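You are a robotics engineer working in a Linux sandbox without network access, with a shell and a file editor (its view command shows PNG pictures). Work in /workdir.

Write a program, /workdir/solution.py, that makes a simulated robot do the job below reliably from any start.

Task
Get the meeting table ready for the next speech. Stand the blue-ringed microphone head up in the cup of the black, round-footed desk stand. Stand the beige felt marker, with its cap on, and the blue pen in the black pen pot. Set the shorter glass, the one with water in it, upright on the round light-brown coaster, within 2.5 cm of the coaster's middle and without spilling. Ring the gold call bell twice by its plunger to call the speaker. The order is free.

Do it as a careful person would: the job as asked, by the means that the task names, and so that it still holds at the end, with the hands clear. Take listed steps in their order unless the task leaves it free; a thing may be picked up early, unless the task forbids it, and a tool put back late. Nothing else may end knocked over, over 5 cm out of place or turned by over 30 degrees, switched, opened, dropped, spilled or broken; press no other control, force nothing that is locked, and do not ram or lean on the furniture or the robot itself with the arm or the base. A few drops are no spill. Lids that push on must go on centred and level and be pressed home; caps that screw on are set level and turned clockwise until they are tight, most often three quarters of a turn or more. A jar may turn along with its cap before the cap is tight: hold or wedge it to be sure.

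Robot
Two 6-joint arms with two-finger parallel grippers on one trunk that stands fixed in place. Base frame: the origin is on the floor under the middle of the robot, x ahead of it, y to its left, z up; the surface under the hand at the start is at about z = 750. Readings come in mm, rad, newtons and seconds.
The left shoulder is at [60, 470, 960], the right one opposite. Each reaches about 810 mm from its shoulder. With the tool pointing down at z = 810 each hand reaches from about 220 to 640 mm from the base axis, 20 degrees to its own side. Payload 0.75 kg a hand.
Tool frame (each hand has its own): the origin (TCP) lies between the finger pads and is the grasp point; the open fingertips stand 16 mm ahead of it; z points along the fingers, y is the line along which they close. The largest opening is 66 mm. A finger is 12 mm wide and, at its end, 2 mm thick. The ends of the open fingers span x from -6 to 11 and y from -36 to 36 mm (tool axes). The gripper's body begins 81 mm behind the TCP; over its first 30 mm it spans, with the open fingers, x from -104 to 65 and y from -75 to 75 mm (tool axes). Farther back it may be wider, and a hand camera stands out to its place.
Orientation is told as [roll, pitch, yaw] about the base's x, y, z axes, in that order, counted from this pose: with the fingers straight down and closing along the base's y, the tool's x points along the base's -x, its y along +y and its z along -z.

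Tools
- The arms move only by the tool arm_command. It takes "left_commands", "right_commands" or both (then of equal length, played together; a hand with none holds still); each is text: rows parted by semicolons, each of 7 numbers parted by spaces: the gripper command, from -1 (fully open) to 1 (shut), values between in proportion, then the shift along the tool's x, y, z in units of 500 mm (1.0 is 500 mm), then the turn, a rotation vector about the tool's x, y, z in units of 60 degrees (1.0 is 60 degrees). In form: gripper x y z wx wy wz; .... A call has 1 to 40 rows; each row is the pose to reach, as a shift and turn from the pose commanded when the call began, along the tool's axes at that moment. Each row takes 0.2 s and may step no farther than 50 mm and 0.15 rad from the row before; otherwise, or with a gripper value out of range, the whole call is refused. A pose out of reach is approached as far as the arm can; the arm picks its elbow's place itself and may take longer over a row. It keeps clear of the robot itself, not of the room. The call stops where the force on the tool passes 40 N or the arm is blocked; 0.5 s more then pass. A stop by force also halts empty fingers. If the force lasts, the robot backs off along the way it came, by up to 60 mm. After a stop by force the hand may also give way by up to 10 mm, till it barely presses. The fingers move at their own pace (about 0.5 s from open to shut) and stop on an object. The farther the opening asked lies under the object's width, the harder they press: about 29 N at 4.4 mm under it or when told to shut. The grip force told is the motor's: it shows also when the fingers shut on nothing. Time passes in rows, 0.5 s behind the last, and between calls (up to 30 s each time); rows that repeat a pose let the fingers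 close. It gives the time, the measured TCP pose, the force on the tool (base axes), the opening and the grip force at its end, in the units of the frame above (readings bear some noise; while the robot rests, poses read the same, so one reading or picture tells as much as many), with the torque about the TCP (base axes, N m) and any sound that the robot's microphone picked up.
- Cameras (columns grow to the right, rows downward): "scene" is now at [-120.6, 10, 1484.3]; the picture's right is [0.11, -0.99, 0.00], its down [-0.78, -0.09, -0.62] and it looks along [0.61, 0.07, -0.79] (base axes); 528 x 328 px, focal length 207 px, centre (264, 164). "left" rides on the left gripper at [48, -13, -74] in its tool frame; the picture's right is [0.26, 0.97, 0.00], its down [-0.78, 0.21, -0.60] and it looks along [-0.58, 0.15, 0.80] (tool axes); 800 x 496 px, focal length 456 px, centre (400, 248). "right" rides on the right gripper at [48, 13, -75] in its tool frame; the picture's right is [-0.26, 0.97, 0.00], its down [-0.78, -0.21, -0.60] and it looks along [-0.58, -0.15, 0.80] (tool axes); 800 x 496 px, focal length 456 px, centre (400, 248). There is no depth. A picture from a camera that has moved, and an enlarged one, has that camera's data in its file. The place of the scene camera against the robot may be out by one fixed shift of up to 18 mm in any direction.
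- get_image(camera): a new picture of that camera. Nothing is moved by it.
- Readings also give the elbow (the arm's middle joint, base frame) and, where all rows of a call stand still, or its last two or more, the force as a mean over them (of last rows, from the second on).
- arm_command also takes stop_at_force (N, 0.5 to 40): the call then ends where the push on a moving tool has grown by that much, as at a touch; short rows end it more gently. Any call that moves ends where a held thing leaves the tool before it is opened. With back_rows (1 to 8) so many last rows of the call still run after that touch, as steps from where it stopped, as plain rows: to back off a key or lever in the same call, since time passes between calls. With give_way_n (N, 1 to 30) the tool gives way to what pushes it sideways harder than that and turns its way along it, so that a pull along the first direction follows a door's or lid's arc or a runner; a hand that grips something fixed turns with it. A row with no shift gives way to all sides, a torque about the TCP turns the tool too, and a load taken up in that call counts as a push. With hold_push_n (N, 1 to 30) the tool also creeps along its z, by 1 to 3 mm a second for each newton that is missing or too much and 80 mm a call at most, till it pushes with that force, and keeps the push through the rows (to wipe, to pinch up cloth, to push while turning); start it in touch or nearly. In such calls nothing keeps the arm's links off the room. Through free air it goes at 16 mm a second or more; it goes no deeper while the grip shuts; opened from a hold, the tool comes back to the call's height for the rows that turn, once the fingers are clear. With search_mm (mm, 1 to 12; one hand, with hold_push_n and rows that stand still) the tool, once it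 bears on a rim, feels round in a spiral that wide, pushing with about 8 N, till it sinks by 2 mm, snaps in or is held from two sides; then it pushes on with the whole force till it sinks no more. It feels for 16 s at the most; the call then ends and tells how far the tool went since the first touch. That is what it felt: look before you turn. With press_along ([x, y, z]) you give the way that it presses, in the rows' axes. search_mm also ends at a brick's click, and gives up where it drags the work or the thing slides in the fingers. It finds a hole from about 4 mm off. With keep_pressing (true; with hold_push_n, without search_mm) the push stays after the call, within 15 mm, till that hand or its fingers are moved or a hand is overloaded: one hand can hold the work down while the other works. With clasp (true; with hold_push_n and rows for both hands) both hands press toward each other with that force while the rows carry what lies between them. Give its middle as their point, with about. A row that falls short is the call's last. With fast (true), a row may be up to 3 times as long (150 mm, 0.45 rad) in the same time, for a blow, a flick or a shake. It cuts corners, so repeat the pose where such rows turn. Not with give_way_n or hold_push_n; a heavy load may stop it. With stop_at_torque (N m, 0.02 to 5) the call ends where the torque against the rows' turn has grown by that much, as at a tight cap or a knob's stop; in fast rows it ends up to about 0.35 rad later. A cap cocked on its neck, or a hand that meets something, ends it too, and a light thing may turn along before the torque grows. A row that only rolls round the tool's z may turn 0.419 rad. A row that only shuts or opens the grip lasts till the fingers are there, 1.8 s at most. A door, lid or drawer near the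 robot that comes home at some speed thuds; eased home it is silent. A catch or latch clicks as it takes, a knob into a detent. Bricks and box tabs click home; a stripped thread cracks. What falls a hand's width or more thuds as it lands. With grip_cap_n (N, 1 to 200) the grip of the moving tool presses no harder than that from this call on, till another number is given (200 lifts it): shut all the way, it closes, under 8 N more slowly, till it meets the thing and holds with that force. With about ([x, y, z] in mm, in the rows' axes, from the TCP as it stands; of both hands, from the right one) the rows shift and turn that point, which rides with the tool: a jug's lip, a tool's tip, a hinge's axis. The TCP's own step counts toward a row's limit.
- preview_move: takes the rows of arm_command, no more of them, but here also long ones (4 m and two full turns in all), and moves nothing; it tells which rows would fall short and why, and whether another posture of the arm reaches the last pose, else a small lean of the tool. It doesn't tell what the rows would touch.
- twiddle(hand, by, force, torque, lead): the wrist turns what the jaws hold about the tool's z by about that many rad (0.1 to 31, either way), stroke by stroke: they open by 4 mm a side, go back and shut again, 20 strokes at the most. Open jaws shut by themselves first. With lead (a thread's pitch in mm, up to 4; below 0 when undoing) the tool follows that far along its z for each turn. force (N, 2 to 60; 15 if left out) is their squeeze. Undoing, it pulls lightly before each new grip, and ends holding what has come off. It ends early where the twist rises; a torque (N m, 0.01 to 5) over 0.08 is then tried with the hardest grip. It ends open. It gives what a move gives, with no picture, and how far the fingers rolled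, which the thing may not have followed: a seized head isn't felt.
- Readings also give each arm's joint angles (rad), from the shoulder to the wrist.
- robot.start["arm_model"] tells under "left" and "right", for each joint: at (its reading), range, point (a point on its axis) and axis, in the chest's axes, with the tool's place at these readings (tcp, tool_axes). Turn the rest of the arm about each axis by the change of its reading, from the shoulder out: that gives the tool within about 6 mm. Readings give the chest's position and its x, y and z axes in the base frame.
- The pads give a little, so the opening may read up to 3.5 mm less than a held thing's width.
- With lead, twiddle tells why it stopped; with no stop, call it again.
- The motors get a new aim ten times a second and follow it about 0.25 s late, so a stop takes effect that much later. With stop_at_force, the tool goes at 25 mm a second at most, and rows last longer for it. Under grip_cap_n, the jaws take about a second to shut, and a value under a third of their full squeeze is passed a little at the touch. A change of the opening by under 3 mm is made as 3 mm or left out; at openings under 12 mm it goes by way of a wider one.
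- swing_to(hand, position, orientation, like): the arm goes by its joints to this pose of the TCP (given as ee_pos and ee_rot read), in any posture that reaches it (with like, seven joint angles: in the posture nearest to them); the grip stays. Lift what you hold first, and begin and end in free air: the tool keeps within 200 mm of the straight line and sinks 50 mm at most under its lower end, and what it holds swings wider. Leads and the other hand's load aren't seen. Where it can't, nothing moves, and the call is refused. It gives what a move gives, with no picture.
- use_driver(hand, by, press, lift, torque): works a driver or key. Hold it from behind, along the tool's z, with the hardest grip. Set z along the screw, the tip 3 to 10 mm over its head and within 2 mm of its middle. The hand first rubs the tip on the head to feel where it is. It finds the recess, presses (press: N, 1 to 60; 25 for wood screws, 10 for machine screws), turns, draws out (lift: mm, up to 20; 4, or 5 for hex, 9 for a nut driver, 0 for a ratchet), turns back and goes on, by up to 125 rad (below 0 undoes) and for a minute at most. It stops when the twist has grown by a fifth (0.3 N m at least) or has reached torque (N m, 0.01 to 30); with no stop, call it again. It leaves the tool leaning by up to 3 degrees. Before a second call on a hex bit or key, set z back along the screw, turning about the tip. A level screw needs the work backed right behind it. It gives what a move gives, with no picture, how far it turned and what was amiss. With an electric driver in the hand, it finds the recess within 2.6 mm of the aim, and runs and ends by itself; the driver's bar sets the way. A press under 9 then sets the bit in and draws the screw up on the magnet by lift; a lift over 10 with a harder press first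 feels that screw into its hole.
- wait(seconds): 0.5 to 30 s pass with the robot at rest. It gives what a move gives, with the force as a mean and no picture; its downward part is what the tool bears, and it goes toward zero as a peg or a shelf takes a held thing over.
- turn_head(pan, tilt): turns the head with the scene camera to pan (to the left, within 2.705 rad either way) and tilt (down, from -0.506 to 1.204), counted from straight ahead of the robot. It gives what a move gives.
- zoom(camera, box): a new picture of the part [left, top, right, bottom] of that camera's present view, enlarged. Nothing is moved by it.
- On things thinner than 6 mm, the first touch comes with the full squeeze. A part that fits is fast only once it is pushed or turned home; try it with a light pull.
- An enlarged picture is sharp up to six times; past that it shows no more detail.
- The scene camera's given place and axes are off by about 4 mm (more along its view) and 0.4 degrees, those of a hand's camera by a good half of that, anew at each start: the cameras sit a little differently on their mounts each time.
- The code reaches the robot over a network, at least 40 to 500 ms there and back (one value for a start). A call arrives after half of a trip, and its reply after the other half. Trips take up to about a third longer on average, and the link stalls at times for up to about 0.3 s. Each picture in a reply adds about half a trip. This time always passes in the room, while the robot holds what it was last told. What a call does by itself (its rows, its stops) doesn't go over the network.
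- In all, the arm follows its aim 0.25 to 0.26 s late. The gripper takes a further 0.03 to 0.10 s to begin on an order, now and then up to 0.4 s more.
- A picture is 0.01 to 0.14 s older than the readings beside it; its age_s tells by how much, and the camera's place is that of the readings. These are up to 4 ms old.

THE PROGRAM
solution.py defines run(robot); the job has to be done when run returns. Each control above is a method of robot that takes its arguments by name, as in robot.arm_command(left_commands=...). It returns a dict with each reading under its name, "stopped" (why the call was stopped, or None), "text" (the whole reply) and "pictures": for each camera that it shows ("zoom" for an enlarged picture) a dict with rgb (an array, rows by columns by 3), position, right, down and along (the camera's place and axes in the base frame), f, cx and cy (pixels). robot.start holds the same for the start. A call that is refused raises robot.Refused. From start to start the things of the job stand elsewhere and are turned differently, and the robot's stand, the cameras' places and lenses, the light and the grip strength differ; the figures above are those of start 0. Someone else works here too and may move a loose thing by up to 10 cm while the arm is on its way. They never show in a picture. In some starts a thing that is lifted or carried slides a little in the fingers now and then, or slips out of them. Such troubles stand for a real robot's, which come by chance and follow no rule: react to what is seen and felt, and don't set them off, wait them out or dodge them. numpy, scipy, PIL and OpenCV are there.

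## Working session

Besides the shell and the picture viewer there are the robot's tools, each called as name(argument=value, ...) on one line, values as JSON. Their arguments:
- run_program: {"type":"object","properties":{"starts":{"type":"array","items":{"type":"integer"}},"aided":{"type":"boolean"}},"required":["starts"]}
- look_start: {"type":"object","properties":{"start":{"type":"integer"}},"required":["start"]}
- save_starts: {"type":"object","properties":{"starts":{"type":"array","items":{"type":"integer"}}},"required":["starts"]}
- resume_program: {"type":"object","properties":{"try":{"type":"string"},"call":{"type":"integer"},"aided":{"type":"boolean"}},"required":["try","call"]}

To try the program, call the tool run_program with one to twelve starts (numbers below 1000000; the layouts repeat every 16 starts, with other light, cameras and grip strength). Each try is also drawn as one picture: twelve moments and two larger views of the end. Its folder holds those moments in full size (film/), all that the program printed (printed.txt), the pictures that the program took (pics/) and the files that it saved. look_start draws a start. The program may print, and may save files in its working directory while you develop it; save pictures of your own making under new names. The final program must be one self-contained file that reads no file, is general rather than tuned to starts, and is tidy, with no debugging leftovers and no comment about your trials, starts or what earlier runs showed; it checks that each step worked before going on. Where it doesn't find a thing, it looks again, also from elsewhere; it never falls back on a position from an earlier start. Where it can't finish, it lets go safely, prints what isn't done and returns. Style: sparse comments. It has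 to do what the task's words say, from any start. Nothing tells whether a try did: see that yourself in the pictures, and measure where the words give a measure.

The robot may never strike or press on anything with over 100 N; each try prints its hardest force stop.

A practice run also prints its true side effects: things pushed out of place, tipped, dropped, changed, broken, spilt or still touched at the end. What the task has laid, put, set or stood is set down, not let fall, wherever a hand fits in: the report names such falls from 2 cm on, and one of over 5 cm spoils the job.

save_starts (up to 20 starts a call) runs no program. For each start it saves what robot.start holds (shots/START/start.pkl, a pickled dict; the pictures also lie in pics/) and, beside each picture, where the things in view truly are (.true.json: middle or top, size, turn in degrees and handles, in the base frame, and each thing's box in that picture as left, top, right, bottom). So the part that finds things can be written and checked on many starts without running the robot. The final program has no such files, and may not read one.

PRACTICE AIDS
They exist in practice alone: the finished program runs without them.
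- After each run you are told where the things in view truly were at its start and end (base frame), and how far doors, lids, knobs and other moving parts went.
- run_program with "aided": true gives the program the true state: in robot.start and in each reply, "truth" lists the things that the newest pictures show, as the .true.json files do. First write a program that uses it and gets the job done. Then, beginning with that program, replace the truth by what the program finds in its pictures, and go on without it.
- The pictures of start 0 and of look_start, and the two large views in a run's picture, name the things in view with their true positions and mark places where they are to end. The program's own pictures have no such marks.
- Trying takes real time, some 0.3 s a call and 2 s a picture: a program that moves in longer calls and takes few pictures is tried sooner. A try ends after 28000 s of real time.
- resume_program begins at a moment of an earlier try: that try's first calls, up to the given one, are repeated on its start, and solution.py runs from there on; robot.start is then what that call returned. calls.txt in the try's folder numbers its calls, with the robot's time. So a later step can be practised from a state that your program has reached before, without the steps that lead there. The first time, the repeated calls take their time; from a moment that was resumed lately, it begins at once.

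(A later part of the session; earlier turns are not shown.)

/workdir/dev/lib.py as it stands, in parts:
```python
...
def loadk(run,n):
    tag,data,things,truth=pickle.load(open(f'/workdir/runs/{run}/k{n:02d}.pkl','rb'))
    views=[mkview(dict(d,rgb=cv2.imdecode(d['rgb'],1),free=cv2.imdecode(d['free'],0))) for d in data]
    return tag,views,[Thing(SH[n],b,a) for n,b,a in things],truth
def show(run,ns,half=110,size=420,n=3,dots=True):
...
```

```bash
cd /workdir; grep -v -E 'kept' runs/013_start2/out.txt | cut -c1-200 | head -190
```

```text
 110 c54    56s calibrated [6, 4] [-0.8  0.3  0.   0.8  1.3 -0.2  1.   0.4  0.4 -1.  -0.7 -1.1 -0.5 -0.3 -0.  -0.1 -1.3 -1.3  0.2 -1.4  0.1  0.2  0.2 -0.3 -0.1 -0.5  0.3 -0.2  0.5  1.3  0.   1.   0.1 
 120 c63    56s locate pen pot [(array([437.6,  77.9, 750. ]), 0.45)]
 121 c63    56s locate desk stand [(array([ 546.3, -228.8,  750. ]), 0.53)]
 122 c63    56s locate coaster [(array([319.6, 105.1, 750. ]), 0.51)]
 122 c63    56s locate bell [(array([646.6, -99.9, 750. ]), 0.47)]
 123 c63    56s locate water glass [(array([349.3, -23.6, 750. ]), 0.44)]
 124 c63    56s locate microphone [(array([ 219.4, -260.4,  763.2]), 0.33)]
 125 c63    56s locate marker [(array([433. , 179.9, 758.4]), 0.54)]
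 125 c63    56s locate pen [(array([ 552.9, -136.4,  755.2]), 0.35)]
 125 c63    56s plan bell right 1.21 [34. 53. 58. -6. 25.  6.] [ 0.6  0.3 -0.8]
 142 c68    69s confirm bell [0.3 0.1 0. ] 0.49 0.99 (array([0.3, 0.1, 0. ]), 0.49)
 151 c71    73s confirm bell [-0.1 -0.2  0. ] 0.49 1.01 (array([-0.2, -0.3,  0. ]), 0.49)
 161 c74    80s     heard: click
 161 c74    80s press 10 [ 0.9  0.  -6.1] ['click']
 171 c77    86s     heard: click
 171 c77    86s press 10 [ 1.9  0.1 -5.6] ['click']
 194 c90    94s locate pen pot [(array([437.6,  78. , 750. ]), 0.45), (array([437.6,  78. , 750. ]), 0.45)]
 195 c90    94s locate desk stand [(array([ 546.3, -228.8,  750. ]), 0.53), (array([ 546.3, -228.8,  750. ]), 0.53)]
 196 c90    94s locate coaster [(array([319.7, 105.2, 750. ]), 0.51), (array([319.7, 105.2, 750. ]), 0.51)]
 196 c90    94s locate bell [(array([646.6, -99.8, 750. ]), 0.47), (array([646.6, -99.8, 750. ]), 0.47)]
 197 c90    94s locate water glass [(array([349.4, -23.6, 750. ]), 0.45), (array([349.4, -23.6, 750. ]), 0.45)]
 198 c90    94s locate microphone [(array([ 219.4, -260.4,  763.2]), 0.33), (array([ 219.4, -260.4,  763.2]), 0.33)]
 199 c90    94s locate marker [(array([433. , 180. , 758.4]), 0.55), (array([433.1, 180. , 758.4]), 0.55)]
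 200 c90    94s locate pen [(array([ 553.1, -136.3,  755.2]), 0.35), (array([ 553. , -136.4,  755.2]), 0.35)]
 219 c90    94s urgency {'water glass': -0.5, 'pen': -0.7, 'marker': 0.0}
 228 c90    94s plan marker left 4.15 [26. 53. 62.  9. 64. 37.] [ 0.  -0.1 -1. ]
 278 c96   131s confirm marker [0.2 0.1 0. ] 0.52 1.27 (array([0.3, 0.1, 0. ]), 0.52)
 292 c100  138s confirm marker [-0.  -0.2  0. ] 0.5 1.32 (array([-0.1, -0.3,  0. ]), 0.5)
 315 c108  155s at grip [-1.1  0.6  0.2]
 318 c109  156s gripped 14.5 [0.4 0.4 0.3]
 331 c111  163s route 100 2.71 [ 16.  44. 114. -60. -82.  25.] [446.4 106.3 868. ] [ 0.2 -1.   0.1]
 367 c123  177s held marker moved [-2.3 -0.8 -2.7] 0.7889820641069386 scores 0.47 0.25 1.25
 368 c123  177s confirm pen pot [-0.2  0.4  0. ] 0.43 1.68 (array([-0.3,  0.4,  0. ]), 0.43)
 380 c125  183s lower 90 [-0.1  0.   0.6] 14.7
 383 c126  185s lower 83 [-0.9  0.4 -0. ] 14.7
 387 c127  187s lower 69 [-1.6  0.4 -1.5] 14.7
 393 c128  190s lower 30 [-2.2  0.9 -1.3] 14.7
 398 c129  192s lower 8 [-2.4  0.7 -0.7] 14.7
 401 c130  194s lower 2 [-0.6  0.3 -1.6] 14.7
 404 c131  195s lower -2 [-0.7  0.4  2.6] 14.7
 409 c132  197s lower -6 [0.3 0.3 6.3] 14.7
 455 c151  217s locate pen pot [(array([437.6,  78.1, 750. ]), 0.42), (array([437.6,  78.1, 750. ]), 0.42)]
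 456 c151  217s locate desk stand [(array([ 546.3, -228.8,  750. ]), 0.53), (array([ 546.3, -228.8,  750. ]), 0.53)]
 457 c151  217s locate coaster [(array([319.7, 105.1, 750. ]), 0.51), (array([319.7, 105.2, 750. ]), 0.51)]
 457 c151  217s locate bell [(array([646.6, -99.8, 750. ]), 0.48), (array([646.6, -99.8, 750. ]), 0.48)]
 458 c151  217s locate water glass [(array([349.3, -23.6, 750. ]), 0.45), (array([349.4, -23.6, 750. ]), 0.45)]
 459 c151  217s locate microphone [(array([ 219.4, -260.5,  763.2]), 0.33), (array([ 219.3, -260.4,  763.2]), 0.33)]
 461 c151  217s locate marker [(array([614.7, 115.4, 758.4]), 0.29), (array([453.6,  90.5, 756.8]), 0.38)]
 461 c151  217s locate pen [(array([ 553. , -136.3,  755.2]), 0.35), (array([ 553.1, -136.3,  755.2]), 0.35)]
 466 c151  217s urgency {'water glass': -0.5, 'pen': -inf}
 467 c151  217s plan water glass left 0.98 [ 71.  47.  74. -50.  58. 107.] [ 0.7  0.  -0.7]
 493 c157  235s confirm water glass [-0.2  0.8  0. ] 0.34 0.55 (array([-0.3,  0.9,  0. ]), 0.34)
 503 c161  240s confirm water glass [0.3 0.1 0. ] 0.29 0.81 (array([2.2, 0.3, 0. ]), 0.28)
 527 c168  256s at grip [ 0.3  0.3 -0.2]
 531 c169  257s gripped 59.8 [0.1 0.7 0.4]
 541 c170  261s route 45 0.8 [ 76.  20. 114. -57.  54. 122.] [322.5 105.2 823.3] [ 0.7  0.  -0.7]
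 557 c172  267s     heard: thud, thud
 573 c178  272s held water glass moved [ -6.2   6.7 -36.7] 2.2501848333229475 scores 0.4 0.14 0.48
 573 c178  272s confirm coaster [ 11.2 -10.3   0. ] 0.04 0.57 (array([-126.2,   71.5,    0. ]), 0.14)
 573 c178  272s SETBACK the coaster is not where it was
 613 c192  284s locate pen pot [(array([ 735.9, -327. ,  750. ]), 0.24), (array([437. ,  78.6, 750. ]), 0.22)]
 614 c192  284s locate desk stand [(array([ 546.3, -228.6,  750. ]), 0.54), (array([ 546.3, -228.7,  750. ]), 0.54)]
 614 c192  284s locate coaster [(array([658.9, -94.1, 750. ]), 0.21), (array([326.4, 105.3, 750. ]), 0.06)]
 615 c192  284s locate bell [(array([646.9, -99.6, 750. ]), 0.46), (array([646.9, -99.6, 750. ]), 0.46)]
 616 c192  284s locate microphone [(array([ 218.6, -259.9,  763.2]), 0.33), (array([ 218.7, -259.9,  763.2]), 0.33)]
 617 c192  284s locate marker [(array([614.1, 115.7, 758.4]), 0.28), (array([445.7,  90.1, 756.8]), 0.34)]
 617 c192  284s locate pen [(array([553.3,   4.5, 755.2]), 0.13), (array([ 553.3, -134.9,  755.2]), 0.32)]
 617 c192  284s route 45 0.8 [ 75.  16. 113. -55.  56. 119.] [327.4 101.9 860.2] [ 0.7 -0.  -0.7]
 661 c199  301s held water glass moved [  4.4  -9.7 -24.2] 0.9716828259853397 scores 0.36 0.14 0.74
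 662 c199  301s confirm coaster [6.4 3.8 0. ] 0.04 1.24 (array([-122.6,   96.6,    0. ]), 0.12)
 662 c199  301s SETBACK the coaster is not where it was
 696 c212  311s locate pen pot [(array([ 736., -327.,  750.]), 0.24), (array([436.9,  78.8, 750. ]), 0.13)]
 697 c212  311s locate desk stand [(array([ 546.3, -228.6,  750. ]), 0.54), (array([ 546.3, -228.6,  750. ]), 0.54)]
 698 c212  311s locate coaster [(array([659.2, -94.2, 750. ]), 0.33), (array([326.7, 107.5, 750. ]), 0.03)]
 699 c212  311s locate bell [(array([646.9, -99.8, 750. ]), 0.43), (array([646.9, -99.9, 750. ]), 0.43)]
 699 c212  311s locate microphone [(array([ 218.6, -259.8,  763.2]), 0.33), (array([ 218.6, -259.9,  763.2]), 0.33)]
 700 c212  311s locate marker [(array([614.7, 115.7, 758.4]), 0.31), (array([462.7,  92.5, 756.8]), 0.34)]
 701 c212  311s locate pen [(array([ 320.4, -239.3,  755.2]), 0.11), (array([ 553.4, -134.8,  755.2]), 0.23)]
 701 c212  311s SETBACK there is no way to set the water glass in its place
 726 c222  320s locate pen pot [(array([ 736., -327.,  750.]), 0.24), (array([437. ,  78.7, 750. ]), 0.13)]
 727 c222  320s locate desk stand [(array([ 546.3, -228.6,  750. ]), 0.54), (array([ 546.3, -228.6,  750. ]), 0.54)]
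 728 c222  320s locate coaster [(array([658.7, -94.1, 750. ]), 0.33), (array([658.8, -94.1, 750. ]), 0.33)]
 729 c222  320s locate bell [(array([646.9, -99.8, 750. ]), 0.43), (array([646.9, -99.8, 750. ]), 0.43)]
 729 c222  320s locate microphone [(array([ 218.7, -259.8,  763.2]), 0.33), (array([ 218.6, -259.9,  763.2]), 0.33)]
 731 c222  320s locate marker [(array([614.8, 115.7, 758.4]), 0.31), (array([462. ,  92.4, 756.8]), 0.33)]
 731 c222  320s locate pen [(array([ 320.4, -239.3,  755.2]), 0.11), (array([ 553.5, -134.7,  755.2]), 0.23)]
 731 c222  320s SETBACK there is no way to set the water glass in its place
 757 c232  329s locate pen pot [(array([ 736.1, -327.1,  750. ]), 0.23), (array([436.9,  78.7, 750. ]), 0.13)]
 758 c232  329s locate desk stand [(array([ 546.3, -228.6,  750. ]), 0.54), (array([ 546.3, -228.6,  750. ]), 0.54)]
 759 c232  329s locate coaster [(array([658.8, -94.1, 750. ]), 0.33), (array([658.8, -94.1, 750. ]), 0.33)]
 759 c232  329s locate bell [(array([646.9, -99.9, 750. ]), 0.43), (array([646.9, -99.9, 750. ]), 0.43)]
 760 c232  329s locate microphone [(array([ 218.6, -259.8,  763.2]), 0.33), (array([ 218.6, -259.9,  763.2]), 0.33)]
 761 c232  329s locate marker [(array([614.7, 115.6, 758.4]), 0.31), (array([451. ,  90.5, 756.8]), 0.33)]
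 761 c232  329s locate pen [(array([ 320.5, -239.3,  755.2]), 0.11), (array([ 553.5, -134.5,  755.2]), 0.24)]
 782 c233  339s     STOPPED arm_command stopped in row 9 (left hand): the held thing left the tool; the commanded pose is now the measured one
 785 c234  339s SETBACK the left arm was stopped in row 9 (left hand): the held thing left the tool; the commanded pose is now the measured one
 802 c246  344s locate pen pot [(array([437.4,  78.8, 750. ]), 0.42), (array([437.4,  78.8, 750. ]), 0.42)]
 803 c246  344s locate desk stand [(array([ 546.3, -228.6,  750. ]), 0.54), (array([ 546.3, -228.6,  750. ]), 0.54)]
 804 c246  344s locate coaster [(array([660.6, -95.5, 750. ]), 0.21), (array([659.5, -94.6, 750. ]), 0.2)]
 805 c246  344s locate bell [(array([646.8, -99.6, 750. ]), 0.47), (array([646.8, -99.6, 750. ]), 0.47)]
 806 c246  344s locate water glass [(array([352.2, -27.6, 750. ]), 0.41)]
 806 c246  344s locate microphone [(array([ 218.6, -259.9,  763.2]), 0.33), (array([ 218.6, -259.9,  763.2]), 0.33)]
 808 c246  344s locate marker [(array([614.7, 115.8, 758.4]), 0.29), (array([453.6,  91.2, 756.8]), 0.38)]
 808 c246  344s locate pen [(array([ 553. , -135.8,  755.2]), 0.34), (array([ 553.1, -135.7,  755.2]), 0.34)]
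 813 c246  344s urgency {'water glass': -0.5, 'pen': -inf}
 813 c246  344s SETBACK the water glass cannot be reached
 838 c255  344s locate pen pot [(array([437.4,  78.8, 750. ]), 0.42), (array([437.4,  78.8, 750. ]), 0.42)]
 839 c255  344s locate desk stand [(array([ 546.3, -228.6,  750. ]), 0.54), (array([ 546.3, -228.6,  750. ]), 0.54)]
 839 c255  344s locate coaster [(array([660.6, -95.7, 750. ]), 0.2), (array([660.4, -95.1, 750. ]), 0.2)]
 840 c255  344s locate bell [(array([646.8, -99.6, 750. ]), 0.47), (array([646.8, -99.6, 750. ]), 0.47)]
 841 c255  344s locate water glass [(array([352.3, -27.6, 750. ]), 0.42), (array([352.2, -27.6, 750. ]), 0.42)]
 842 c255  344s locate microphone [(array([ 218.6, -259.9,  763.2]), 0.33), (array([ 218.6, -259.9,  763.2]), 0.33)]
 843 c255  344s locate marker [(array([614.7, 115.8, 758.4]), 0.29), (array([453.5,  91.2, 756.8]), 0.38)]
 844 c255  344s locate pen [(array([ 552.9, -135.8,  755.2]), 0.34), (array([ 553. , -135.8,  755.2]), 0.34)]
 846 c255  344s SETBACK the pen cannot be reached
 867 c264  344s locate pen pot [(array([437.4,  78.8, 750. ]), 0.42), (array([437.4,  78.8, 750. ]), 0.42)]
 868 c264  344s locate desk stand [(array([ 546.3, -228.6,  750. ]), 0.54), (array([ 546.3, -228.6,  750. ]), 0.54)]
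 869 c264  344s locate coaster [(array([660.5, -95.4, 750. ]), 0.2), (array([660.5, -95.2, 750. ]), 0.2)]
 869 c264  344s locate bell [(array([646.8, -99.6, 750. ]), 0.47), (array([646.7, -99.6, 750. ]), 0.47)]
 870 c264  344s locate water glass [(array([352.2, -27.5, 750. ]), 0.42), (array([352.2, -27.5, 750. ]), 0.42)]
 871 c264  344s locate microphone [(array([ 218.7, -259.9,  763.2]), 0.33), (array([ 218.7, -259.9,  763.2]), 0.33)]
 872 c264  344s locate marker [(array([614.7, 115.8, 758.4]), 0.29), (array([453.5,  91.2, 756.8]), 0.38)]
 873 c264  344s locate pen [(array([ 553. , -135.9,  755.2]), 0.34), (array([ 553. , -135.8,  755.2]), 0.34)]
 875 c264  344s SETBACK the pen cannot be reached
 897 c273  344s locate pen pot [(array([437.4,  78.8, 750. ]), 0.42), (array([437.4,  78.8, 750. ]), 0.42)]
 898 c273  344s locate desk stand [(array([ 546.3, -228.6,  750. ]), 0.54), (array([ 546.3, -228.6,  750. ]), 0.54)]
 899 c273  344s locate coaster [(array([660.6, -95.8, 750. ]), 0.21), (array([660.6, -95.5, 750. ]), 0.21)]
 899 c273  344s locate bell [(array([646.7, -99.6, 750. ]), 0.47), (array([646.7, -99.6, 750. ]), 0.47)]
 900 c273  344s locate water glass [(array([352.2, -27.6, 750. ]), 0.42), (array([352.2, -27.6, 750. ]), 0.42)]
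 901 c273  344s locate microphone [(array([ 218.7, -259.8,  763.2]), 0.33), (array([ 218.7, -259.9,  763.2]), 0.33)]
 903 c273  344s locate marker [(array([614.7, 115.8, 758.4]), 0.29), (array([453.4,  91.3, 756.8]), 0.38)]
 903 c273  344s locate pen [(array([ 553. , -135.8,  755.2]), 0.34), (array([ 553. , -135.8,  755.2]), 0.34)]
 903 c273  344s plan microphone right 0.43 [ 38.  26. 114.  -4.  33.  32.] [ 0.1  0.  -1. ]
 923 c278  394s confirm microphone [ 0.1 -0.1  0. ] 0.33 1.34 (array([ 0.1, -0.1,  0. ]), 0.33)
 933 c281  399s confirm microphone [0.3 0.3 0. ] 0.3 1.1 (array([0.3, 0.3, 0. ]), 0.3)
 953 c288  415s at grip [-0.5 -0.4 -0.1]
 956 c289  416s gripped 34.7 [-0.6 -0.1  0.1]
 971 c291  423s route 10 0.34 [  -1.   52.   72.   82.   96. -125.] [ 546.3 -228.6  929.4] [-0.2  1.  -0. ]
1001 c302  434s held microphone moved [-0.1 -0.1  0.5] 0.7651723914701116 scores 0.34 0.3 1.07
1002 c302  434s confirm desk stand [0.  0.1 0. ] 0.52 1.32 (array([0.1, 0.1, 0. ]), 0.52)
1015 c306  440s held microphone moved [-0.9  0.2 -1.1] 0.2052572273695342 scores 0.34 0.29 1.1
1016 c306  440s confirm desk stand [-0. -0.  0.] 0.51 1.25 (array([-0., -0.,  0.]), 0.51)
1028 c308  446s lower 71 [-0.2 -0.3 -0.6] 34.7
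1032 c309  448s lower 64 [ 0.7 -0.4 -0.9] 34.7
1037 c310  450s lower 50 [ 0.2 -0.5  0.8] 34.7
1041 c311  452s lower 30 [-0.3 -0.5 -1.4] 34.7
1047 c312  455s lower 8 [-0.  -0.3  1.3] 34.7
1051 c313  456s lower 2 [ 0.9 -0.4  1.7] 34.7
1055 c314  458s lower -2 [-0.2 -0.5  1.6] 34.7
1059 c315  460s lower -6 [ 0.5 -0.1  4.8] 34.7
1094 c332  475s locate pen pot [(array([437.5,  78.7, 750. ]), 0.42), (array([437.5,  78.7, 750. ]), 0.42)]
1095 c332  475s locate desk stand [(array([ 546.5, -228.7,  750. ]), 0.49), (array([ 546.5, -228.7,  750. ]), 0.49)]
1096 c332  475s locate coaster [(array([660.5, -95.8, 750. ]), 0.2), (array([660.5, -95.3, 750. ]), 0.2)]
1096 c332  475s locate bell [(array([646.8, -99.7, 750. ]), 0.47), (array([646.8, -99.7, 750. ]), 0.47)]
1097 c332  475s locate water glass [(array([352.2, -27.9, 750. ]), 0.42), (array([352.3, -27.9, 750. ]), 0.42)]
1098 c332  475s locate microphone [(array([ 553. , -221.1,  763.2]), 0.22), (array([ 544.6, -226. ,  764.3]), 0.38)]
1100 c332  475s locate marker [(array([614.8, 115.4, 758.4]), 0.29), (array([452.9,  91.3, 756.8]), 0.37)]
1101 c332  475s locate pen [(array([ 553. , -136. ,  755.2]), 0.34), (array([ 553.1, -136. ,  755.2]), 0.34)]
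1106 c332  475s urgency {'water glass': -0.5, 'pen': -inf}
1106 c332  475s SETBACK the water glass cannot be reached
1136 c341  475s locate pen pot [(array([437.5,  78.7, 750. ]), 0.42), (array([437.5,  78.7, 750. ]), 0.42)]
1137 c341  475s locate desk stand [(array([ 546.5, -228.7,  750. ]), 0.49), (array([ 546.5, -228.7,  750. ]), 0.49)]
1138 c341  475s locate coaster [(array([660.5, -95.6, 750. ]), 0.2), (array([660.4, -95.2, 750. ]), 0.2)]
1139 c341  475s locate bell [(array([646.9, -99.7, 750. ]), 0.47), (array([646.9, -99.7, 750. ]), 0.47)]
1140 c341  475s locate water glass [(array([352.3, -27.9, 750. ]), 0.42), (array([352.2, -27.9, 750. ]), 0.42)]
1141 c341  475s locate microphone [(array([ 553.2, -221.1,  763.2]), 0.22), (array([ 544.4, -226.2,  763.9]), 0.38)]
1142 c341  475s locate marker [(array([614.9, 115.4, 758.4]), 0.29), (array([453.2,  91.3, 756.8]), 0.37)]
1143 c341  475s locate pen [(array([ 553. , -136. ,  755.2]), 0.34), (array([ 553.1, -136. ,  755.2]), 0.34)]
1148 c341  475s urgency {'water glass': -0.5, 'pen': -inf}
1148 c341  475s SETBACK the water glass cannot be reached
1174 c350  475s locate pen pot [(array([437.5,  78.7, 750. ]), 0.42), (array([437.5,  78.7, 750. ]), 0.42)]
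1175 c350  475s locate desk stand [(array([ 546.6, -228.7,  750. ]), 0.49), (array([ 546.6, -228.7,  750. ]), 0.49)]
1176 c350  475s locate coaster [(array([660.4, -95.3, 750. ]), 0.2), (array([660.4, -95. , 750. ]), 0.2)]
1176 c350  475s locate bell [(array([646.8, -99.7, 750. ]), 0.47), (array([646.8, -99.7, 750. ]), 0.47)]
1177 c350  475s locate water glass [(array([352.3, -27.9, 750. ]), 0.42), (array([352.3, -27.9, 750. ]), 0.42)]
1178 c350  475s locate microphone [(array([ 553.1, -221.1,  763.2]), 0.22), (array([ 544.5, -225.9,  764.1]), 0.38)]
1180 c350  475s locate marker [(array([614.9, 115.5, 758.4]), 0.29), (array([453.2,  91.3, 756.8]), 0.37)]
1180 c350  475s locate pen [(array([ 553.1, -136. ,  755.2]), 0.34), (array([ 553.1, -136. ,  755.2]), 0.34)]
1183 c350  475s SETBACK the pen cannot be reached
1204 c359  475s locate pen pot [(array([437.5,  78.7, 750. ]), 0.42), (array([437.5,  78.7, 750. ]), 0.42)]
1206 c359  475s locate desk stand [(array([ 546.5, -228.7,  750. ]), 0.49), (array([ 546.5, -228.7,  750. ]), 0.49)]
1206 c359  475s locate coaster [(array([660.5, -95.7, 750. ]), 0.2), (array([660.3, -95. , 750. ]), 0.2)]
1207 c359  475s locate bell [(array([646.8, -99.6, 750. ]), 0.46), (array([646.8, -99.7, 750. ]), 0.46)]
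1208 c359  475s locate water glass [(array([352.3, -27.9, 750. ]), 0.42), (array([352.3, -27.9, 750. ]), 0.42)]
1209 c359  475s locate microphone [(array([ 552.9, -221.1,  763.2]), 0.22), (array([ 544.5, -226.1,  764. ]), 0.38)]
1211 c359  475s locate marker [(array([614.9, 115.5, 758.4]), 0.29), (array([453.2,  91.3, 756.8]), 0.38)]
1211 c359  475s locate pen [(array([ 553.1, -136. ,  755.2]), 0.34), (array([ 553.1, -136.1,  755.2]), 0.34)]
1214 c359  475s SETBACK the pen cannot be reached
1235 c368  475s locate pen pot [(array([437.5,  78.7, 750. ]), 0.42), (array([437.5,  78.7, 750. ]), 0.42)]
1236 c368  475s locate desk stand [(array([ 546.5, -228.7,  750. ]), 0.49), (array([ 546.5, -228.7,  750. ]), 0.49)]
```

View /workdir/runs/013_start2/film.png

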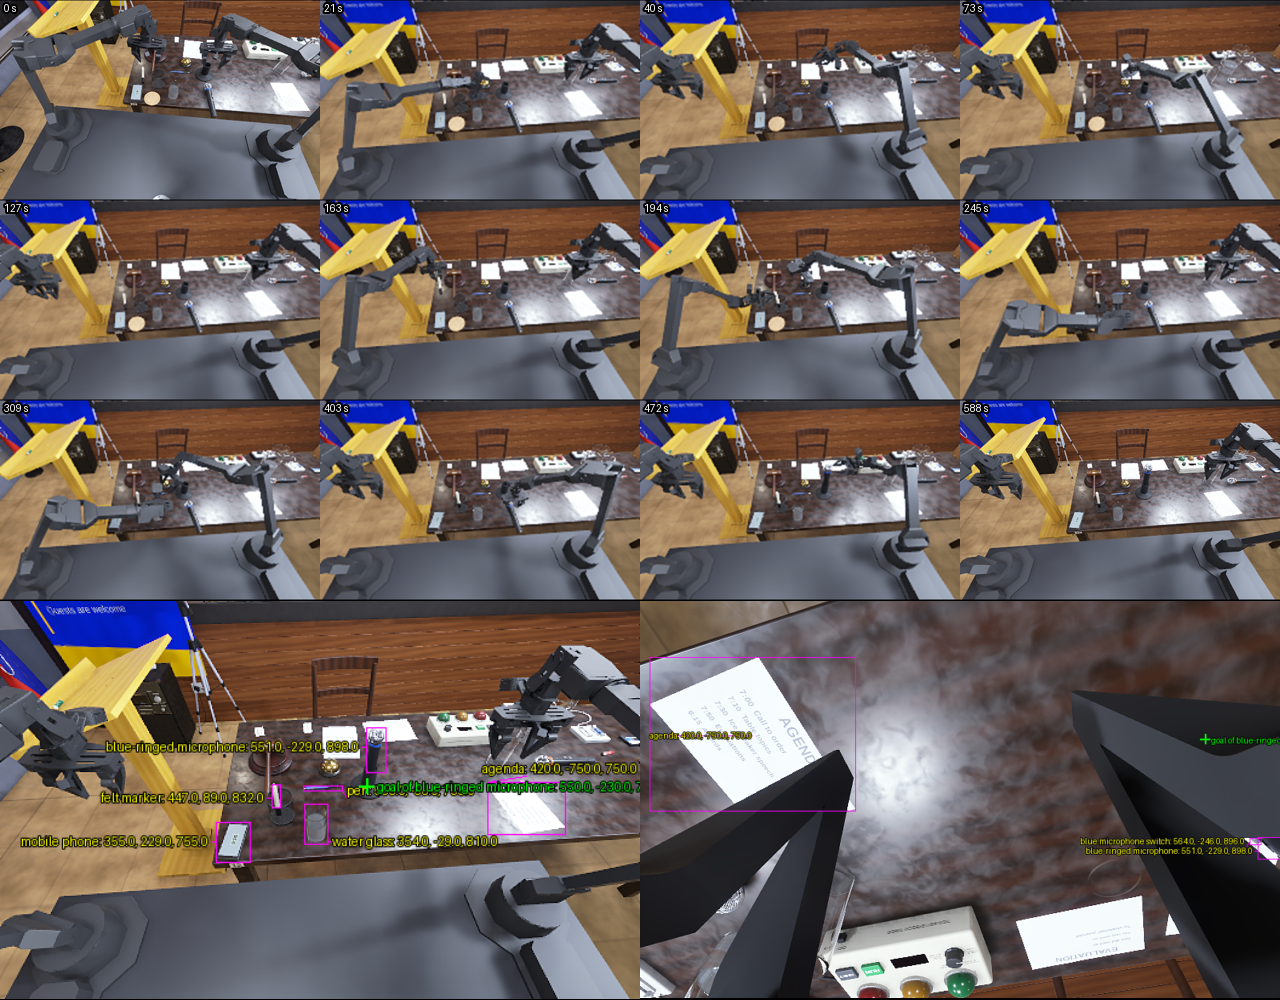

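```bash
cd /workdir; grep -E 'kept' runs/013_start2/out.txt | sed -n 1,24p; sed -n 160,240p runs/013_start2/calls.txt | cut -c1-150; ls runs/013_start2 runs/013_start2/film | head -80
```

```text
 125 c63    56s   kept 1 survey
 142 c68    69s   kept 2 confirm bell
 151 c71    73s   kept 3 confirm bell
 200 c90    94s   kept 4 survey
 278 c96   131s   kept 5 confirm marker
 292 c100  138s   kept 6 confirm marker
 367 c123  177s   kept 7 held marker
 368 c123  177s   kept 8 confirm pen pot
 461 c151  217s   kept 9 survey
 493 c157  235s   kept 10 confirm water glass
 503 c161  240s   kept 11 confirm water glass
 573 c178  272s   kept 12 held water glass
 573 c178  272s   kept 13 confirm coaster
 617 c192  284s   kept 14 survey
 661 c199  301s   kept 15 held water glass
 662 c199  301s   kept 16 confirm coaster
 701 c212  311s   kept 17 survey
 731 c222  320s   kept 18 survey
 761 c232  329s   kept 19 survey
 808 c246  344s   kept 20 survey
 844 c255  344s   kept 21 survey
 873 c264  344s   kept 22 survey
 903 c273  344s   kept 23 survey
 923 c278  394s   kept 24 confirm microphone
160 240.5 s zoom
161 240.7 s zoom
162 243.4 s arm_command
163 245.2 s arm_command
164 247.0 s arm_command
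165 248.8 s arm_command
166 250.7 s arm_command
167 253.5 s arm_command
168 256.1 s arm_command
169 257.4 s arm_command
170 260.9 s arm_command
171 262.8 s arm_command
172 267.2 s arm_command
173 269.0 s swing_to
174 270.7 s swing_to
175 271.6 s arm_command
176 271.6 s get_image
177 272.0 s zoom
178 272.1 s zoom
179 274.9 s arm_command
180 276.7 s arm_command
181 280.1 s arm_command
182 281.8 s swing_to
183 283.5 s swing_to
184 283.6 s zoom
185 283.7 s zoom
186 283.9 s zoom
187 284.1 s zoom
188 284.3 s zoom
189 284.5 s zoom
190 284.6 s zoom
191 284.9 s zoom
192 285.1 s zoom
193 293.9 s arm_command
194 298.1 s arm_command
195 300.2 s swing_to
196 301.0 s arm_command
197 301.1 s get_image
198 301.4 s zoom
199 301.6 s zoom
200 304.3 s arm_command
201 306.1 s arm_command
202 309.5 s arm_command
203 311.4 s swing_to
204 311.5 s zoom
205 311.7 s zoom
206 311.9 s zoom
207 312.1 s zoom
208 312.3 s zoom
209 312.5 s zoom
210 312.7 s zoom
211 312.8 s zoom
212 313.0 s zoom
213 319.8 s arm_command
214 319.9 s zoom
215 320.1 s zoom
216 320.3 s zoom
217 320.4 s zoom
218 320.6 s zoom
219 320.8 s zoom
220 321.0 s zoom
221 321.2 s zoom
222 321.5 s zoom
223 328.6 s arm_command
224 328.7 s zoom
225 328.9 s zoom
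226 329.0 s zoom
227 329.2 s zoom
228 329.4 s zoom
229 329.6 s zoom
230 329.7 s zoom
231 329.9 s zoom
232 330.1 s zoom
233 338.6 s arm_command
234 339.4 s swing_to
235 340.2 s arm_command
236 341.8 s arm_command
237 343.7 s swing_to
238 343.8 s zoom
239 344.0 s zoom
240 344.2 s zoom
runs/013_start2:
calls.txt
film
film.png
k01.pkl
k02.pkl
k03.pkl
k04.pkl
k05.pkl
k06.pkl
k07.pkl
k08.pkl
k09.pkl
k10.pkl
k11.pkl
k12.pkl
k13.pkl
k14.pkl
k15.pkl
k16.pkl
k17.pkl
k18.pkl
k19.pkl
k20.pkl
k21.pkl
k22.pkl
k23.pkl
k24.pkl
k25.pkl
k26.pkl
k27.pkl
k28.pkl
k29.pkl
k30.pkl
k31.pkl
k32.pkl
k33.pkl
k34.pkl
k35.pkl
k36.pkl
k37.pkl
k38.pkl
out.txt
pics
printed.txt
solution.py

runs/013_start2/film:
00_0s.png
01_21s.png
02_40s.png
03_73s.png
04_127s.png
05_163s.png
06_194s.png
07_245s.png
08_309s.png
09_403s.png
10_472s.png
11_588s.png
```

```bash
cd /workdir; python -c "
exec(open('dev/lib.py').read())
show('013_start2',[11,12,15],half=130,size=480,n=3)
for k in (11,12,14,15,17,19,20):
    t=loadk('013_start2',k)[3]; print(k,{n:(t[n]['centre']) for n in ('water glass','coaster','mobile phone') if n in t})
"
```

```text
11 {'water glass': [351.0, -24.0, 810.0], 'coaster': [321.0, 105.0, 753.0], 'mobile phone': [355.0, 208.0, 755.0]}
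12 {'water glass': [323.0, 101.0, 810.0], 'coaster': [480.0, 118.0, 3.0], 'mobile phone': [355.0, 229.0, 755.0]}
14 {'water glass': [355.0, -25.0, 810.0], 'coaster': [480.0, 118.0, 3.0], 'mobile phone': [355.0, 229.0, 755.0]}
15 {'water glass': [328.0, 95.0, 812.0], 'coaster': [480.0, 118.0, 3.0], 'mobile phone': [355.0, 229.0, 755.0]}
17 {'water glass': [354.0, -26.0, 811.0], 'coaster': [480.0, 118.0, 3.0], 'mobile phone': [355.0, 229.0, 755.0]}
19 {'water glass': [354.0, -27.0, 811.0], 'coaster': [480.0, 118.0, 3.0], 'mobile phone': [355.0, 229.0, 755.0]}
20 {'water glass': [354.0, -29.0, 810.0], 'coaster': [480.0, 118.0, 3.0], 'mobile phone': [355.0, 229.0, 755.0]}
```

View /workdir/tmp/m.png

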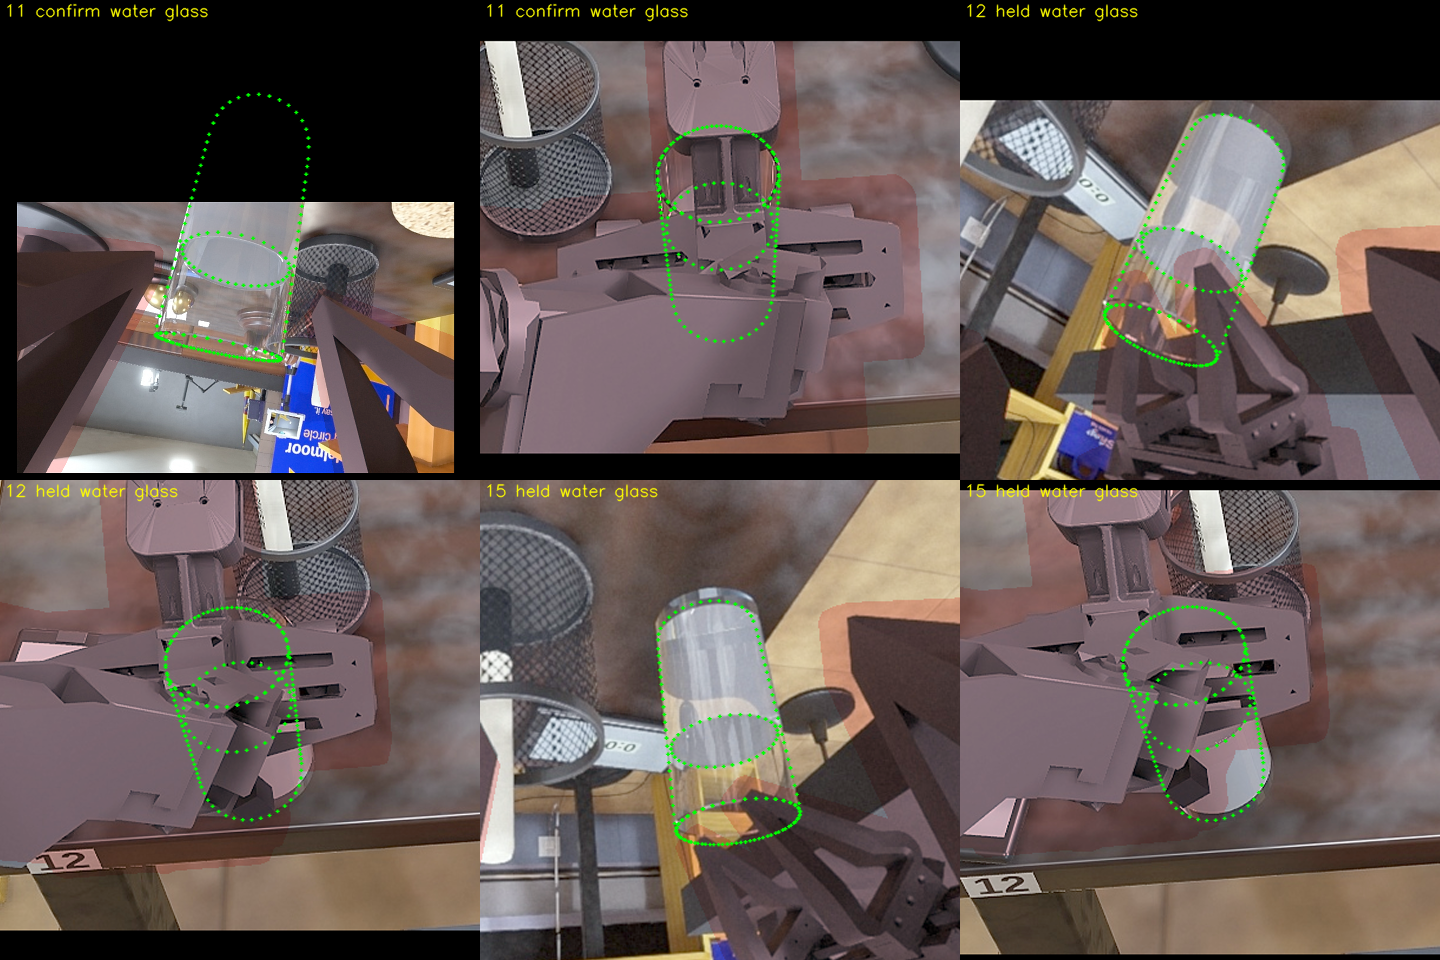

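```bash
cd /workdir; grep -v -E 'kept|locate' runs/012_start2/out.txt | cut -c1-170 | grep -A14 'plan water'; for s in 13 1 15 9 5; do echo == $s; grep -v -E 'kept|locate|lower' runs/013_start$s/out.txt | cut -c1-150 | grep -E 'plan|grip|held|SETB|heard|urg|STOP|route'; done
```

```text
 382 c143  186s plan water glass left 1.06 [ 70.  44.  81. -55.  48. 104.] [ 0.7 -0.1 -0.7]
 405 c149  201s confirm water glass [ 1.3 -0.4  0. ] 0.35 0.54 (array([ 1.4, -0.6,  0. ]), 0.35)
 414 c153  206s confirm water glass [0.9 0.8 0. ] 0.33 0.91 (array([1.9, 0.9, 0. ]), 0.34)
 427 c157  216s at grip [-0.1  0.1 -0.8]
 429 c158  218s gripped 59.3 [-0.2 -0.3  0.1]
 436 c159  221s route 65 1.16 [ 75.  34.  89. -41.  79. 128.] [321.8 106.3 822.4] [ 0.6  0.4 -0.7]
 457 c164  228s held water glass moved [0.8 1.6 1.3] 1.5934110275231559 scores 0.39 0.14 0.41
 458 c164  228s confirm coaster [-3.6 -4.1  0. ] 0.19 0.25 (array([ -9.9, -10.4,   0. ]), 0.22)
 469 c166  234s lower 8 [-0.7  1.1 -1.1] 58.4
 473 c167  236s lower 5 [-0.9  1.9 -1.8] 58.4
 476 c168  238s lower 2 [ 0.3 -0.3 -0.4] 58.4
 480 c169  239s lower -1 [ 0.4 -0.9  2.5] 58.4
 484 c170  241s lower -4 [ 0.8 -1.   5.5] 58.4
 517 c185  252s plan pen right 6.94 [ 43.  51.  68. -24.  42. 146.] [ 0.4 -0.  -0.9]
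 539 c190  267s confirm pen [-0.2  0.1  0. ] 0.34 1.4 (array([-0.2,  0.1,  0. ]), 0.34)
== 13
 164 c63    78s plan bell right 1.44 [ 34.  55.  56. -25.  30.  43.] [ 0.7  0.2 -0.7]
 223 c78   120s     heard: click
 240 c82   129s     heard: click
 294 c95   139s urgency {'water glass': -0.5, 'pen': 6.9, 'marker': 0.0}
 295 c95   139s plan pen left 0.78 [ 57.  52.  70. -37.  37.  88.] [ 0.6 -0.1 -0.8]
 374 c112  197s at grip [ 0.4 -1.4  3. ]
 378 c113  199s gripped 10.9 [ 1.  -0.3 -0.2]
 396 c115  206s route 371 0.82 [26. 29. 91. 69. 34. 93.] [535.2  66.1 872.6] [ 0.3 -0.7 -0.6]
 433 c124  218s held pen moved [ 0.1 -1.7 -1.2] 0.24806395136451195 scores 0.4 0.25 1.42
 547 c151  262s urgency {'water glass': -0.5, 'marker': 0.0}
 550 c151  262s plan marker left 1.86 [ 43.  36. 102. -34.  31. -94.] [ 0.4  0.1 -0.9]
 613 c162  308s at grip [-0.   0.3  0.1]
 616 c163  309s gripped 16.1 [ 0.3 -0.4  0.4]
 634 c165  316s route 174 1.96 [ 25.  26. 117. -47. -44.  32.] [514.1  97.7 871. ] [ 0.5 -0.8 -0.4]
 683 c178  333s held marker moved [ 2.  -0.3  1.2] 0.6110227489694013 scores 0.4 0.23 1.27
 795 c204  377s urgency {'water glass': -0.5}
 796 c204  377s plan water glass right 0.86 [ 55.  33. 107. -70.  48. 126.] [ 0.8 -0.1 -0.6]
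 845 c217  416s at grip [ 0.1 -0.6 -0.8]
 848 c218  418s gripped 59.0 [ 0.  -0.3  0.4]
 855 c219  421s route 45 0.81 [ 76.  47.  69. -48.  74. 109.] [362.9  17.6 822.9] [ 0.8 -0.1 -0.6]
 892 c227  435s held water glass moved [-2.2 10.9 14.6] 2.6501744061459567 scores 0.38 0.23 0.72
 954 c245  461s plan microphone right 0.38 [ 33.  27. 112.   3.  39.  30.] [ 0.1  0.  -1. ]
1004 c259  500s at grip [-0.7  0.5 -0. ]
1007 c260  502s gripped 35.1 [ 0.4 -0.4  0.1]
1023 c262  509s route 9 0.4 [  -5.   47.   81.   94.   93. -128.] [ 549.9 -226.7  930.2] [ 0.  1. -0.]
1057 c273  524s held microphone moved [-1.4  0.2  1.3] 0.32288773396847875 scores 0.32 0.28 1.05
1080 c277  531s held microphone moved [ 0.4  0.4 -1.6] 0.20303983307594495 scores 0.33 0.3 1.1
== 1
 129 c63    55s plan bell right 1.49 [  38.   56.   57.  -35.   30. -133.] [ 0.7  0.2 -0.7]
 180 c78    85s     heard: click
 195 c82    92s     heard: click
 249 c96   102s urgency {'water glass': -0.5, 'pen': 0.0, 'marker': 0.0}
 254 c96   102s plan pen right 5.67 [ 34.  56.  58.  17.  50. -99.] [ 0.1  0.4 -0.9]
 326 c111  149s at grip [ 0.6 -0.7  2.4]
 329 c112  150s gripped 11.7 [ 0.7  0.8 -0.3]
 343 c114  157s route 25 1.62 [ 37.  47.  79. 109.  38.  59.] [547.3  55.9 870.2] [ 0.3  0.9 -0.3]
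 377 c126  170s held pen moved [2.9 0.7 2.6] 0.9046705601106508 scores 0.41 0.18 1.51
 463 c152  206s urgency {'water glass': -0.5, 'marker': 0.0}
 465 c152  206s plan marker left 2.51 [ 49.  38. 105. -72.  36. 116.] [ 0.6  0.1 -0.8]
 522 c165  240s at grip [-0.2 -0.3 -0.3]
 525 c166  241s gripped 16.2 [-0.4  0.   0.1]
 541 c168  248s route 155 2.43 [ 25.  26. 102.  78.  36.  71.] [516.9  96.1 870.1] [ 0.3 -0.8 -0.6]
 582 c179  260s held marker moved [ 2.1 -0.7 -0.1] 1.081136768588437 scores 0.43 0.28 1.27
 679 c206  296s urgency {'water glass': -0.5}
 680 c206  296s plan water glass right 0.85 [ 69.  34. 106. -71.  54. 131.] [ 0.8 -0.1 -0.6]
 725 c220  323s at grip [ 0.1  0.8 -1. ]
 728 c221  325s gripped 59.7 [-0.  -0.9 -0. ]
 736 c222  328s route 45 0.8 [ 81.  45.  73. -56.  73. 115.] [342.    4.  822.3] [ 0.8 -0.1 -0.6]
 767 c230  338s held water glass moved [-1.3 13.1  5. ] 5.334559790650556 scores 0.43 0.29 0.65
 827 c250  362s plan microphone right 0.44 [  37.   27.  113.   -5.   39. -146.] [ 0.1  0.  -1. ]
 870 c263  389s at grip [ 0.8  0.3 -0.6]
 873 c264  391s gripped 34.8 [-0.3 -0.7 -0.1]
 888 c266  397s route 27 0.36 [-1. 48. 82. 86. 92. 53.] [ 550.8 -229.3  925.9] [0. 1. 0.]
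 925 c277  410s held microphone moved [0.4 1.5 2.4] 1.082548922436848 scores 0.34 0.28 0.93
 945 c281  415s held microphone moved [-0.4  0.4 -0.9] 1.335754210300878 scores 0.34 0.32 0.96
== 15
 134 c63    64s plan bell right 1.43 [  36.   55.   57.  -31.   30. -135.] [ 0.7  0.2 -0.7]
 181 c77    96s     heard: click
 204 c83   108s     heard: click
 261 c97   119s urgency {'water glass': -0.5, 'pen': -0.3, 'marker': 1.1}
 266 c97   119s plan marker left 1.66 [ 46.  38.  99. -43.  39.  93.] [ 0.5  0.2 -0.9]
 327 c110  168s at grip [-0.3 -0.8 -0.6]
 330 c111  169s gripped 15.9 [0.1 0.2 0.2]
 347 c113  176s route 333 1.44 [22. 39. 78. 67. 56. 80.] [527.9  60.3 870.6] [-0.  -0.8 -0.6]
 384 c122  188s held marker moved [ 0.8 -0.3 -0.6] 0.8121975053547699 scores 0.41 0.33 1.33
 488 c148  224s urgency {'water glass': -0.5, 'pen': -inf}
 489 c148  224s plan water glass left 0.85 [49. 48. 76. 70. 38. 83.] [-0.1 -0.8 -0.6]
 543 c163  261s at grip [ 0.4 -0.8  0.8]
 547 c164  262s gripped 59.7 [-0.5  0.6 -0.2]
 554 c165  265s route 45 0.8 [ 27.  25. 111.  72.  50.  60.] [373.8  90.2 820.1] [-0.1 -0.8 -0.6]
 588 c172  276s held water glass moved [ 2.  -0.1  4.5] 1.8925345826102773 scores 0.42 0.38 0.86
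 653 c193  302s plan pen left 4.13 [ 55.  56.  60. -16.  35.   0.] [ 0.4 -0.3 -0.9]
 701 c206  336s at grip [-0.6  0.1  2.4]
 704 c207  337s gripped 7.8 [ 0.6 -0.1 -0.3]
 719 c209  344s route 84 1.39 [  23.   27.  112.  -60.  -42. -134.] [531.1 101.4 870.2] [ 0.4 -0.8 -0.4]
 750 c219  355s held pen moved [ 0.3 -0.7  0.9] 0.9012161599121429 scores 0.38 0.33 1.47
 836 c247  397s plan microphone right 0.46 [ 35.  28. 112.  -1.  40.  29.] [ 0.1  0.  -1. ]
 875 c259  428s at grip [-0.5 -0.4 -0.7]
 878 c260  430s gripped 34.5 [0.3 0.1 0.1]
 892 c262  436s route 9 0.38 [  -3.   47.   82.   90.   93. -130.] [ 549.1 -228.1  930.2] [ 0.  1. -0.]
 930 c274  451s held microphone moved [-0.5  1.7  3.1] 0.5936671018716259 scores 0.32 0.27 1.04
 947 c278  456s held microphone moved [ 0.1 -0.2 -2. ] 0.2063743290702908 scores 0.34 0.29 1.09
== 9
 143 c63    64s plan bell right 1.37 [  38.   55.   58.  -38.   28. -133.] [ 0.7  0.2 -0.7]
 193 c77    96s     heard: click
 209 c81   104s     heard: click
 276 c95   114s urgency {'water glass': -0.5, 'pen': -2.7, 'marker': 0.0}
 284 c95   114s plan marker left 1.64 [ 47.  38.  98. -45.  40.  87.] [ 0.5  0.2 -0.9]
 354 c108  162s at grip [ 0.5 -0.6 -0.7]
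 357 c109  164s gripped 16.0 [-0.2 -0.  -0.1]
 362 c110  167s     STOPPED arm_command stopped in row 8 (left hand): the held thing left the tool; the commanded pose is now the measured one
 364 c111  168s SETBACK the left arm was stopped in row 8 (left hand): the held thing left the tool; the commanded pose is now the measured one
 405 c125  176s urgency {'water glass': -0.5, 'pen': -2.7, 'marker': 0.0}
 409 c125  176s plan marker left 1.64 [ 46.  38.  98. -45.  40.  87.] [ 0.5  0.2 -0.9]
 481 c137  222s at grip [ 0.  -1.3 -1. ]
 485 c138  223s gripped 16.1 [0.1 0.2 0.1]
 504 c140  230s route 371 1.42 [27. 31. 93. 78. 35. 76.] [530.9  65.1 870.4] [ 0.3 -0.8 -0.6]
 547 c149  242s held marker moved [ 1.   0.8 -1.8] 0.6487626121390866 scores 0.41 0.3 1.29
 670 c177  282s urgency {'water glass': -0.5, 'pen': -2.9}
 671 c177  282s plan water glass left 0.85 [53. 48. 76. 67. 44. 75.] [-0.3 -0.7 -0.6]
 734 c192  322s at grip [-0.2 -0.5  1. ]
 738 c193  324s gripped 59.7 [ 0.2 -0.4  0.3]
 744 c194  327s route 45 0.8 [ 34.  28. 106.  67.  54.  56.] [324.9  54.8 820.7] [-0.3 -0.7 -0.6]
 773 c201  336s held water glass moved [2.3 0.5 3.4] 1.8964510567539261 scores 0.43 0.37 0.9
 838 c221  361s plan pen left 3.85 [58. 59. 53. -5. 45. 44.] [ 0.3 -0.3 -0.9]
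 897 c238  402s at grip [ 0.8 -2.1  2.1]
 900 c239  404s gripped 11.2 [ 0.7 -0.   0.2]
 912 c241  411s     STOPPED arm_command stopped in row 15 (left hand): the held thing left the tool; the commanded pose is now the measured one
 914 c242  412s SETBACK the left arm was stopped in row 15 (left hand): the held thing left the tool; the commanded pose is now the measured one
 946 c256  419s plan pen right 6.18 [44. 50. 68.  5. 58. 61.] [-0.   0.1 -1. ]
1003 c270  457s at grip [1.  0.2 1.6]
1006 c271  458s gripped 8.2 [ 0. -0.  0.]
1018 c273  465s route 221 5.35 [ 53.  46.  98.  -1. -53.  -5.] [495.6  65.4 871.2] [ 0.6  0.8 -0. ]
1045 c283  477s held pen moved [0.8 1.3 3.8] 0.3878734404296536 scores 0.31 0.17 1.23
1140 c309  517s plan microphone right 0.42 [ 38.  27. 112.  -6.  37.  31.] [ 0.1  0.  -1. ]
1195 c322  548s at grip [-0.4 -0.  -0.6]
1198 c323  550s gripped 35.1 [ 0.4 -0.1  0. ]
1217 c325  556s route 10 0.34 [  -0.   54.   68.   80.   98. -123.] [ 544.7 -224.8  930.4] [-0.2  1.   0. ]
1259 c336  569s held microphone moved [-1.7 15.4  1.1] 5.779702446840079 scores 0.33 0.11 1.07
1284 c341  577s held microphone moved [-0.1  0.1 -0.1] 0.13462010533186666 scores 0.33 0.33 1.12
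== 5
 149 c57    70s plan bell right 1.25 [ 36.  54.  59. -33.  27.  46.] [ 0.7  0.2 -0.7]
 194 c68    99s     heard: click
 211 c72   108s     heard: click
 273 c82   117s urgency {'water glass': -0.5, 'pen': 0.3, 'marker': 0.0}
 278 c82   117s plan pen right 4.23 [ 36.  51.  67.   5.  42. -50.] [ 0.2  0.2 -0.9]
 338 c91   156s SETBACK the pen is not where it was
 372 c99   164s urgency {'water glass': -0.5, 'pen': 0.0, 'marker': 0.0}
 373 c99   164s plan pen right 4.69 [ 31.  57.  61.  35.  34. -77.] [ 0.3  0.5 -0.8]
 443 c112  208s at grip [ 1.1 -0.5  3. ]
 447 c113  209s gripped 8.4 [-0.8  0.9 -0.7]
 465 c115  216s route 349 1.44 [37. 38. 84. 83. 28. 81.] [524.1  32.6 872.2] [ 0.3  0.8 -0.5]
 511 c127  232s held pen moved [-1.9 -4.1  0.2] 1.4580449183768591 scores 0.37 0.12 1.43
 614 c150  271s urgency {'water glass': -0.5, 'marker': 0.0}
 617 c150  271s plan marker left 1.61 [ 49.  38. 105. -73.  36. 116.] [ 0.6  0.1 -0.8]
 681 c163  313s at grip [-0.7 -0.6 -0.2]
 686 c164  314s gripped 16.0 [ 0.9 -0.4  0.9]
 708 c166  321s route 117 1.69 [19. 38. 80. 61. 60. 73.] [528.8  98.6 869.3] [-0.  -0.8 -0.6]
 759 c177  336s held marker moved [ 1.9 -0.2  0.7] 0.9692343947505827 scores 0.41 0.2 1.26
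 864 c200  377s urgency {'water glass': -0.5}
 865 c200  377s plan water glass right 0.87 [  32.   29.  118.   81.   45. -134.] [-0.1  0.8 -0.6]
 913 c212  410s at grip [-0.5 -0.2 -0.8]
 916 c213  412s gripped 59.8 [-0.1 -0.   0.2]
 924 c214  415s route 45 0.83 [  38.   41.   80.   62.   49. -100.] [417.6  33.7 822.7] [-0.1  0.8 -0.6]
 958 c222  428s held water glass moved [-0.5  1.1 -1.9] 1.324223782209913 scores 0.39 0.34 0.84
1027 c242  460s plan microphone right 0.45 [ 36.  27. 113.  -2.  36.  31.] [ 0.1  0.  -1. ]
1067 c253  493s at grip [-0.8  0.  -1. ]
1071 c254  495s gripped 34.6 [-0.5 -0.3  0.1]
1088 c256  502s route 10 0.37 [  -2.   54.   68.   84.   99. -122.] [ 547.5 -231.4  929.2] [-0.2  1.  -0. ]
1138 c267  515s held microphone moved [-2.4 14.  -0.3] 7.456974961462975 scores 0.35 0.13 1.05
1164 c271  523s held microphone moved [0.6 0.  0.2] 0.1518160602253403 scores 0.35 0.33 1.1
```

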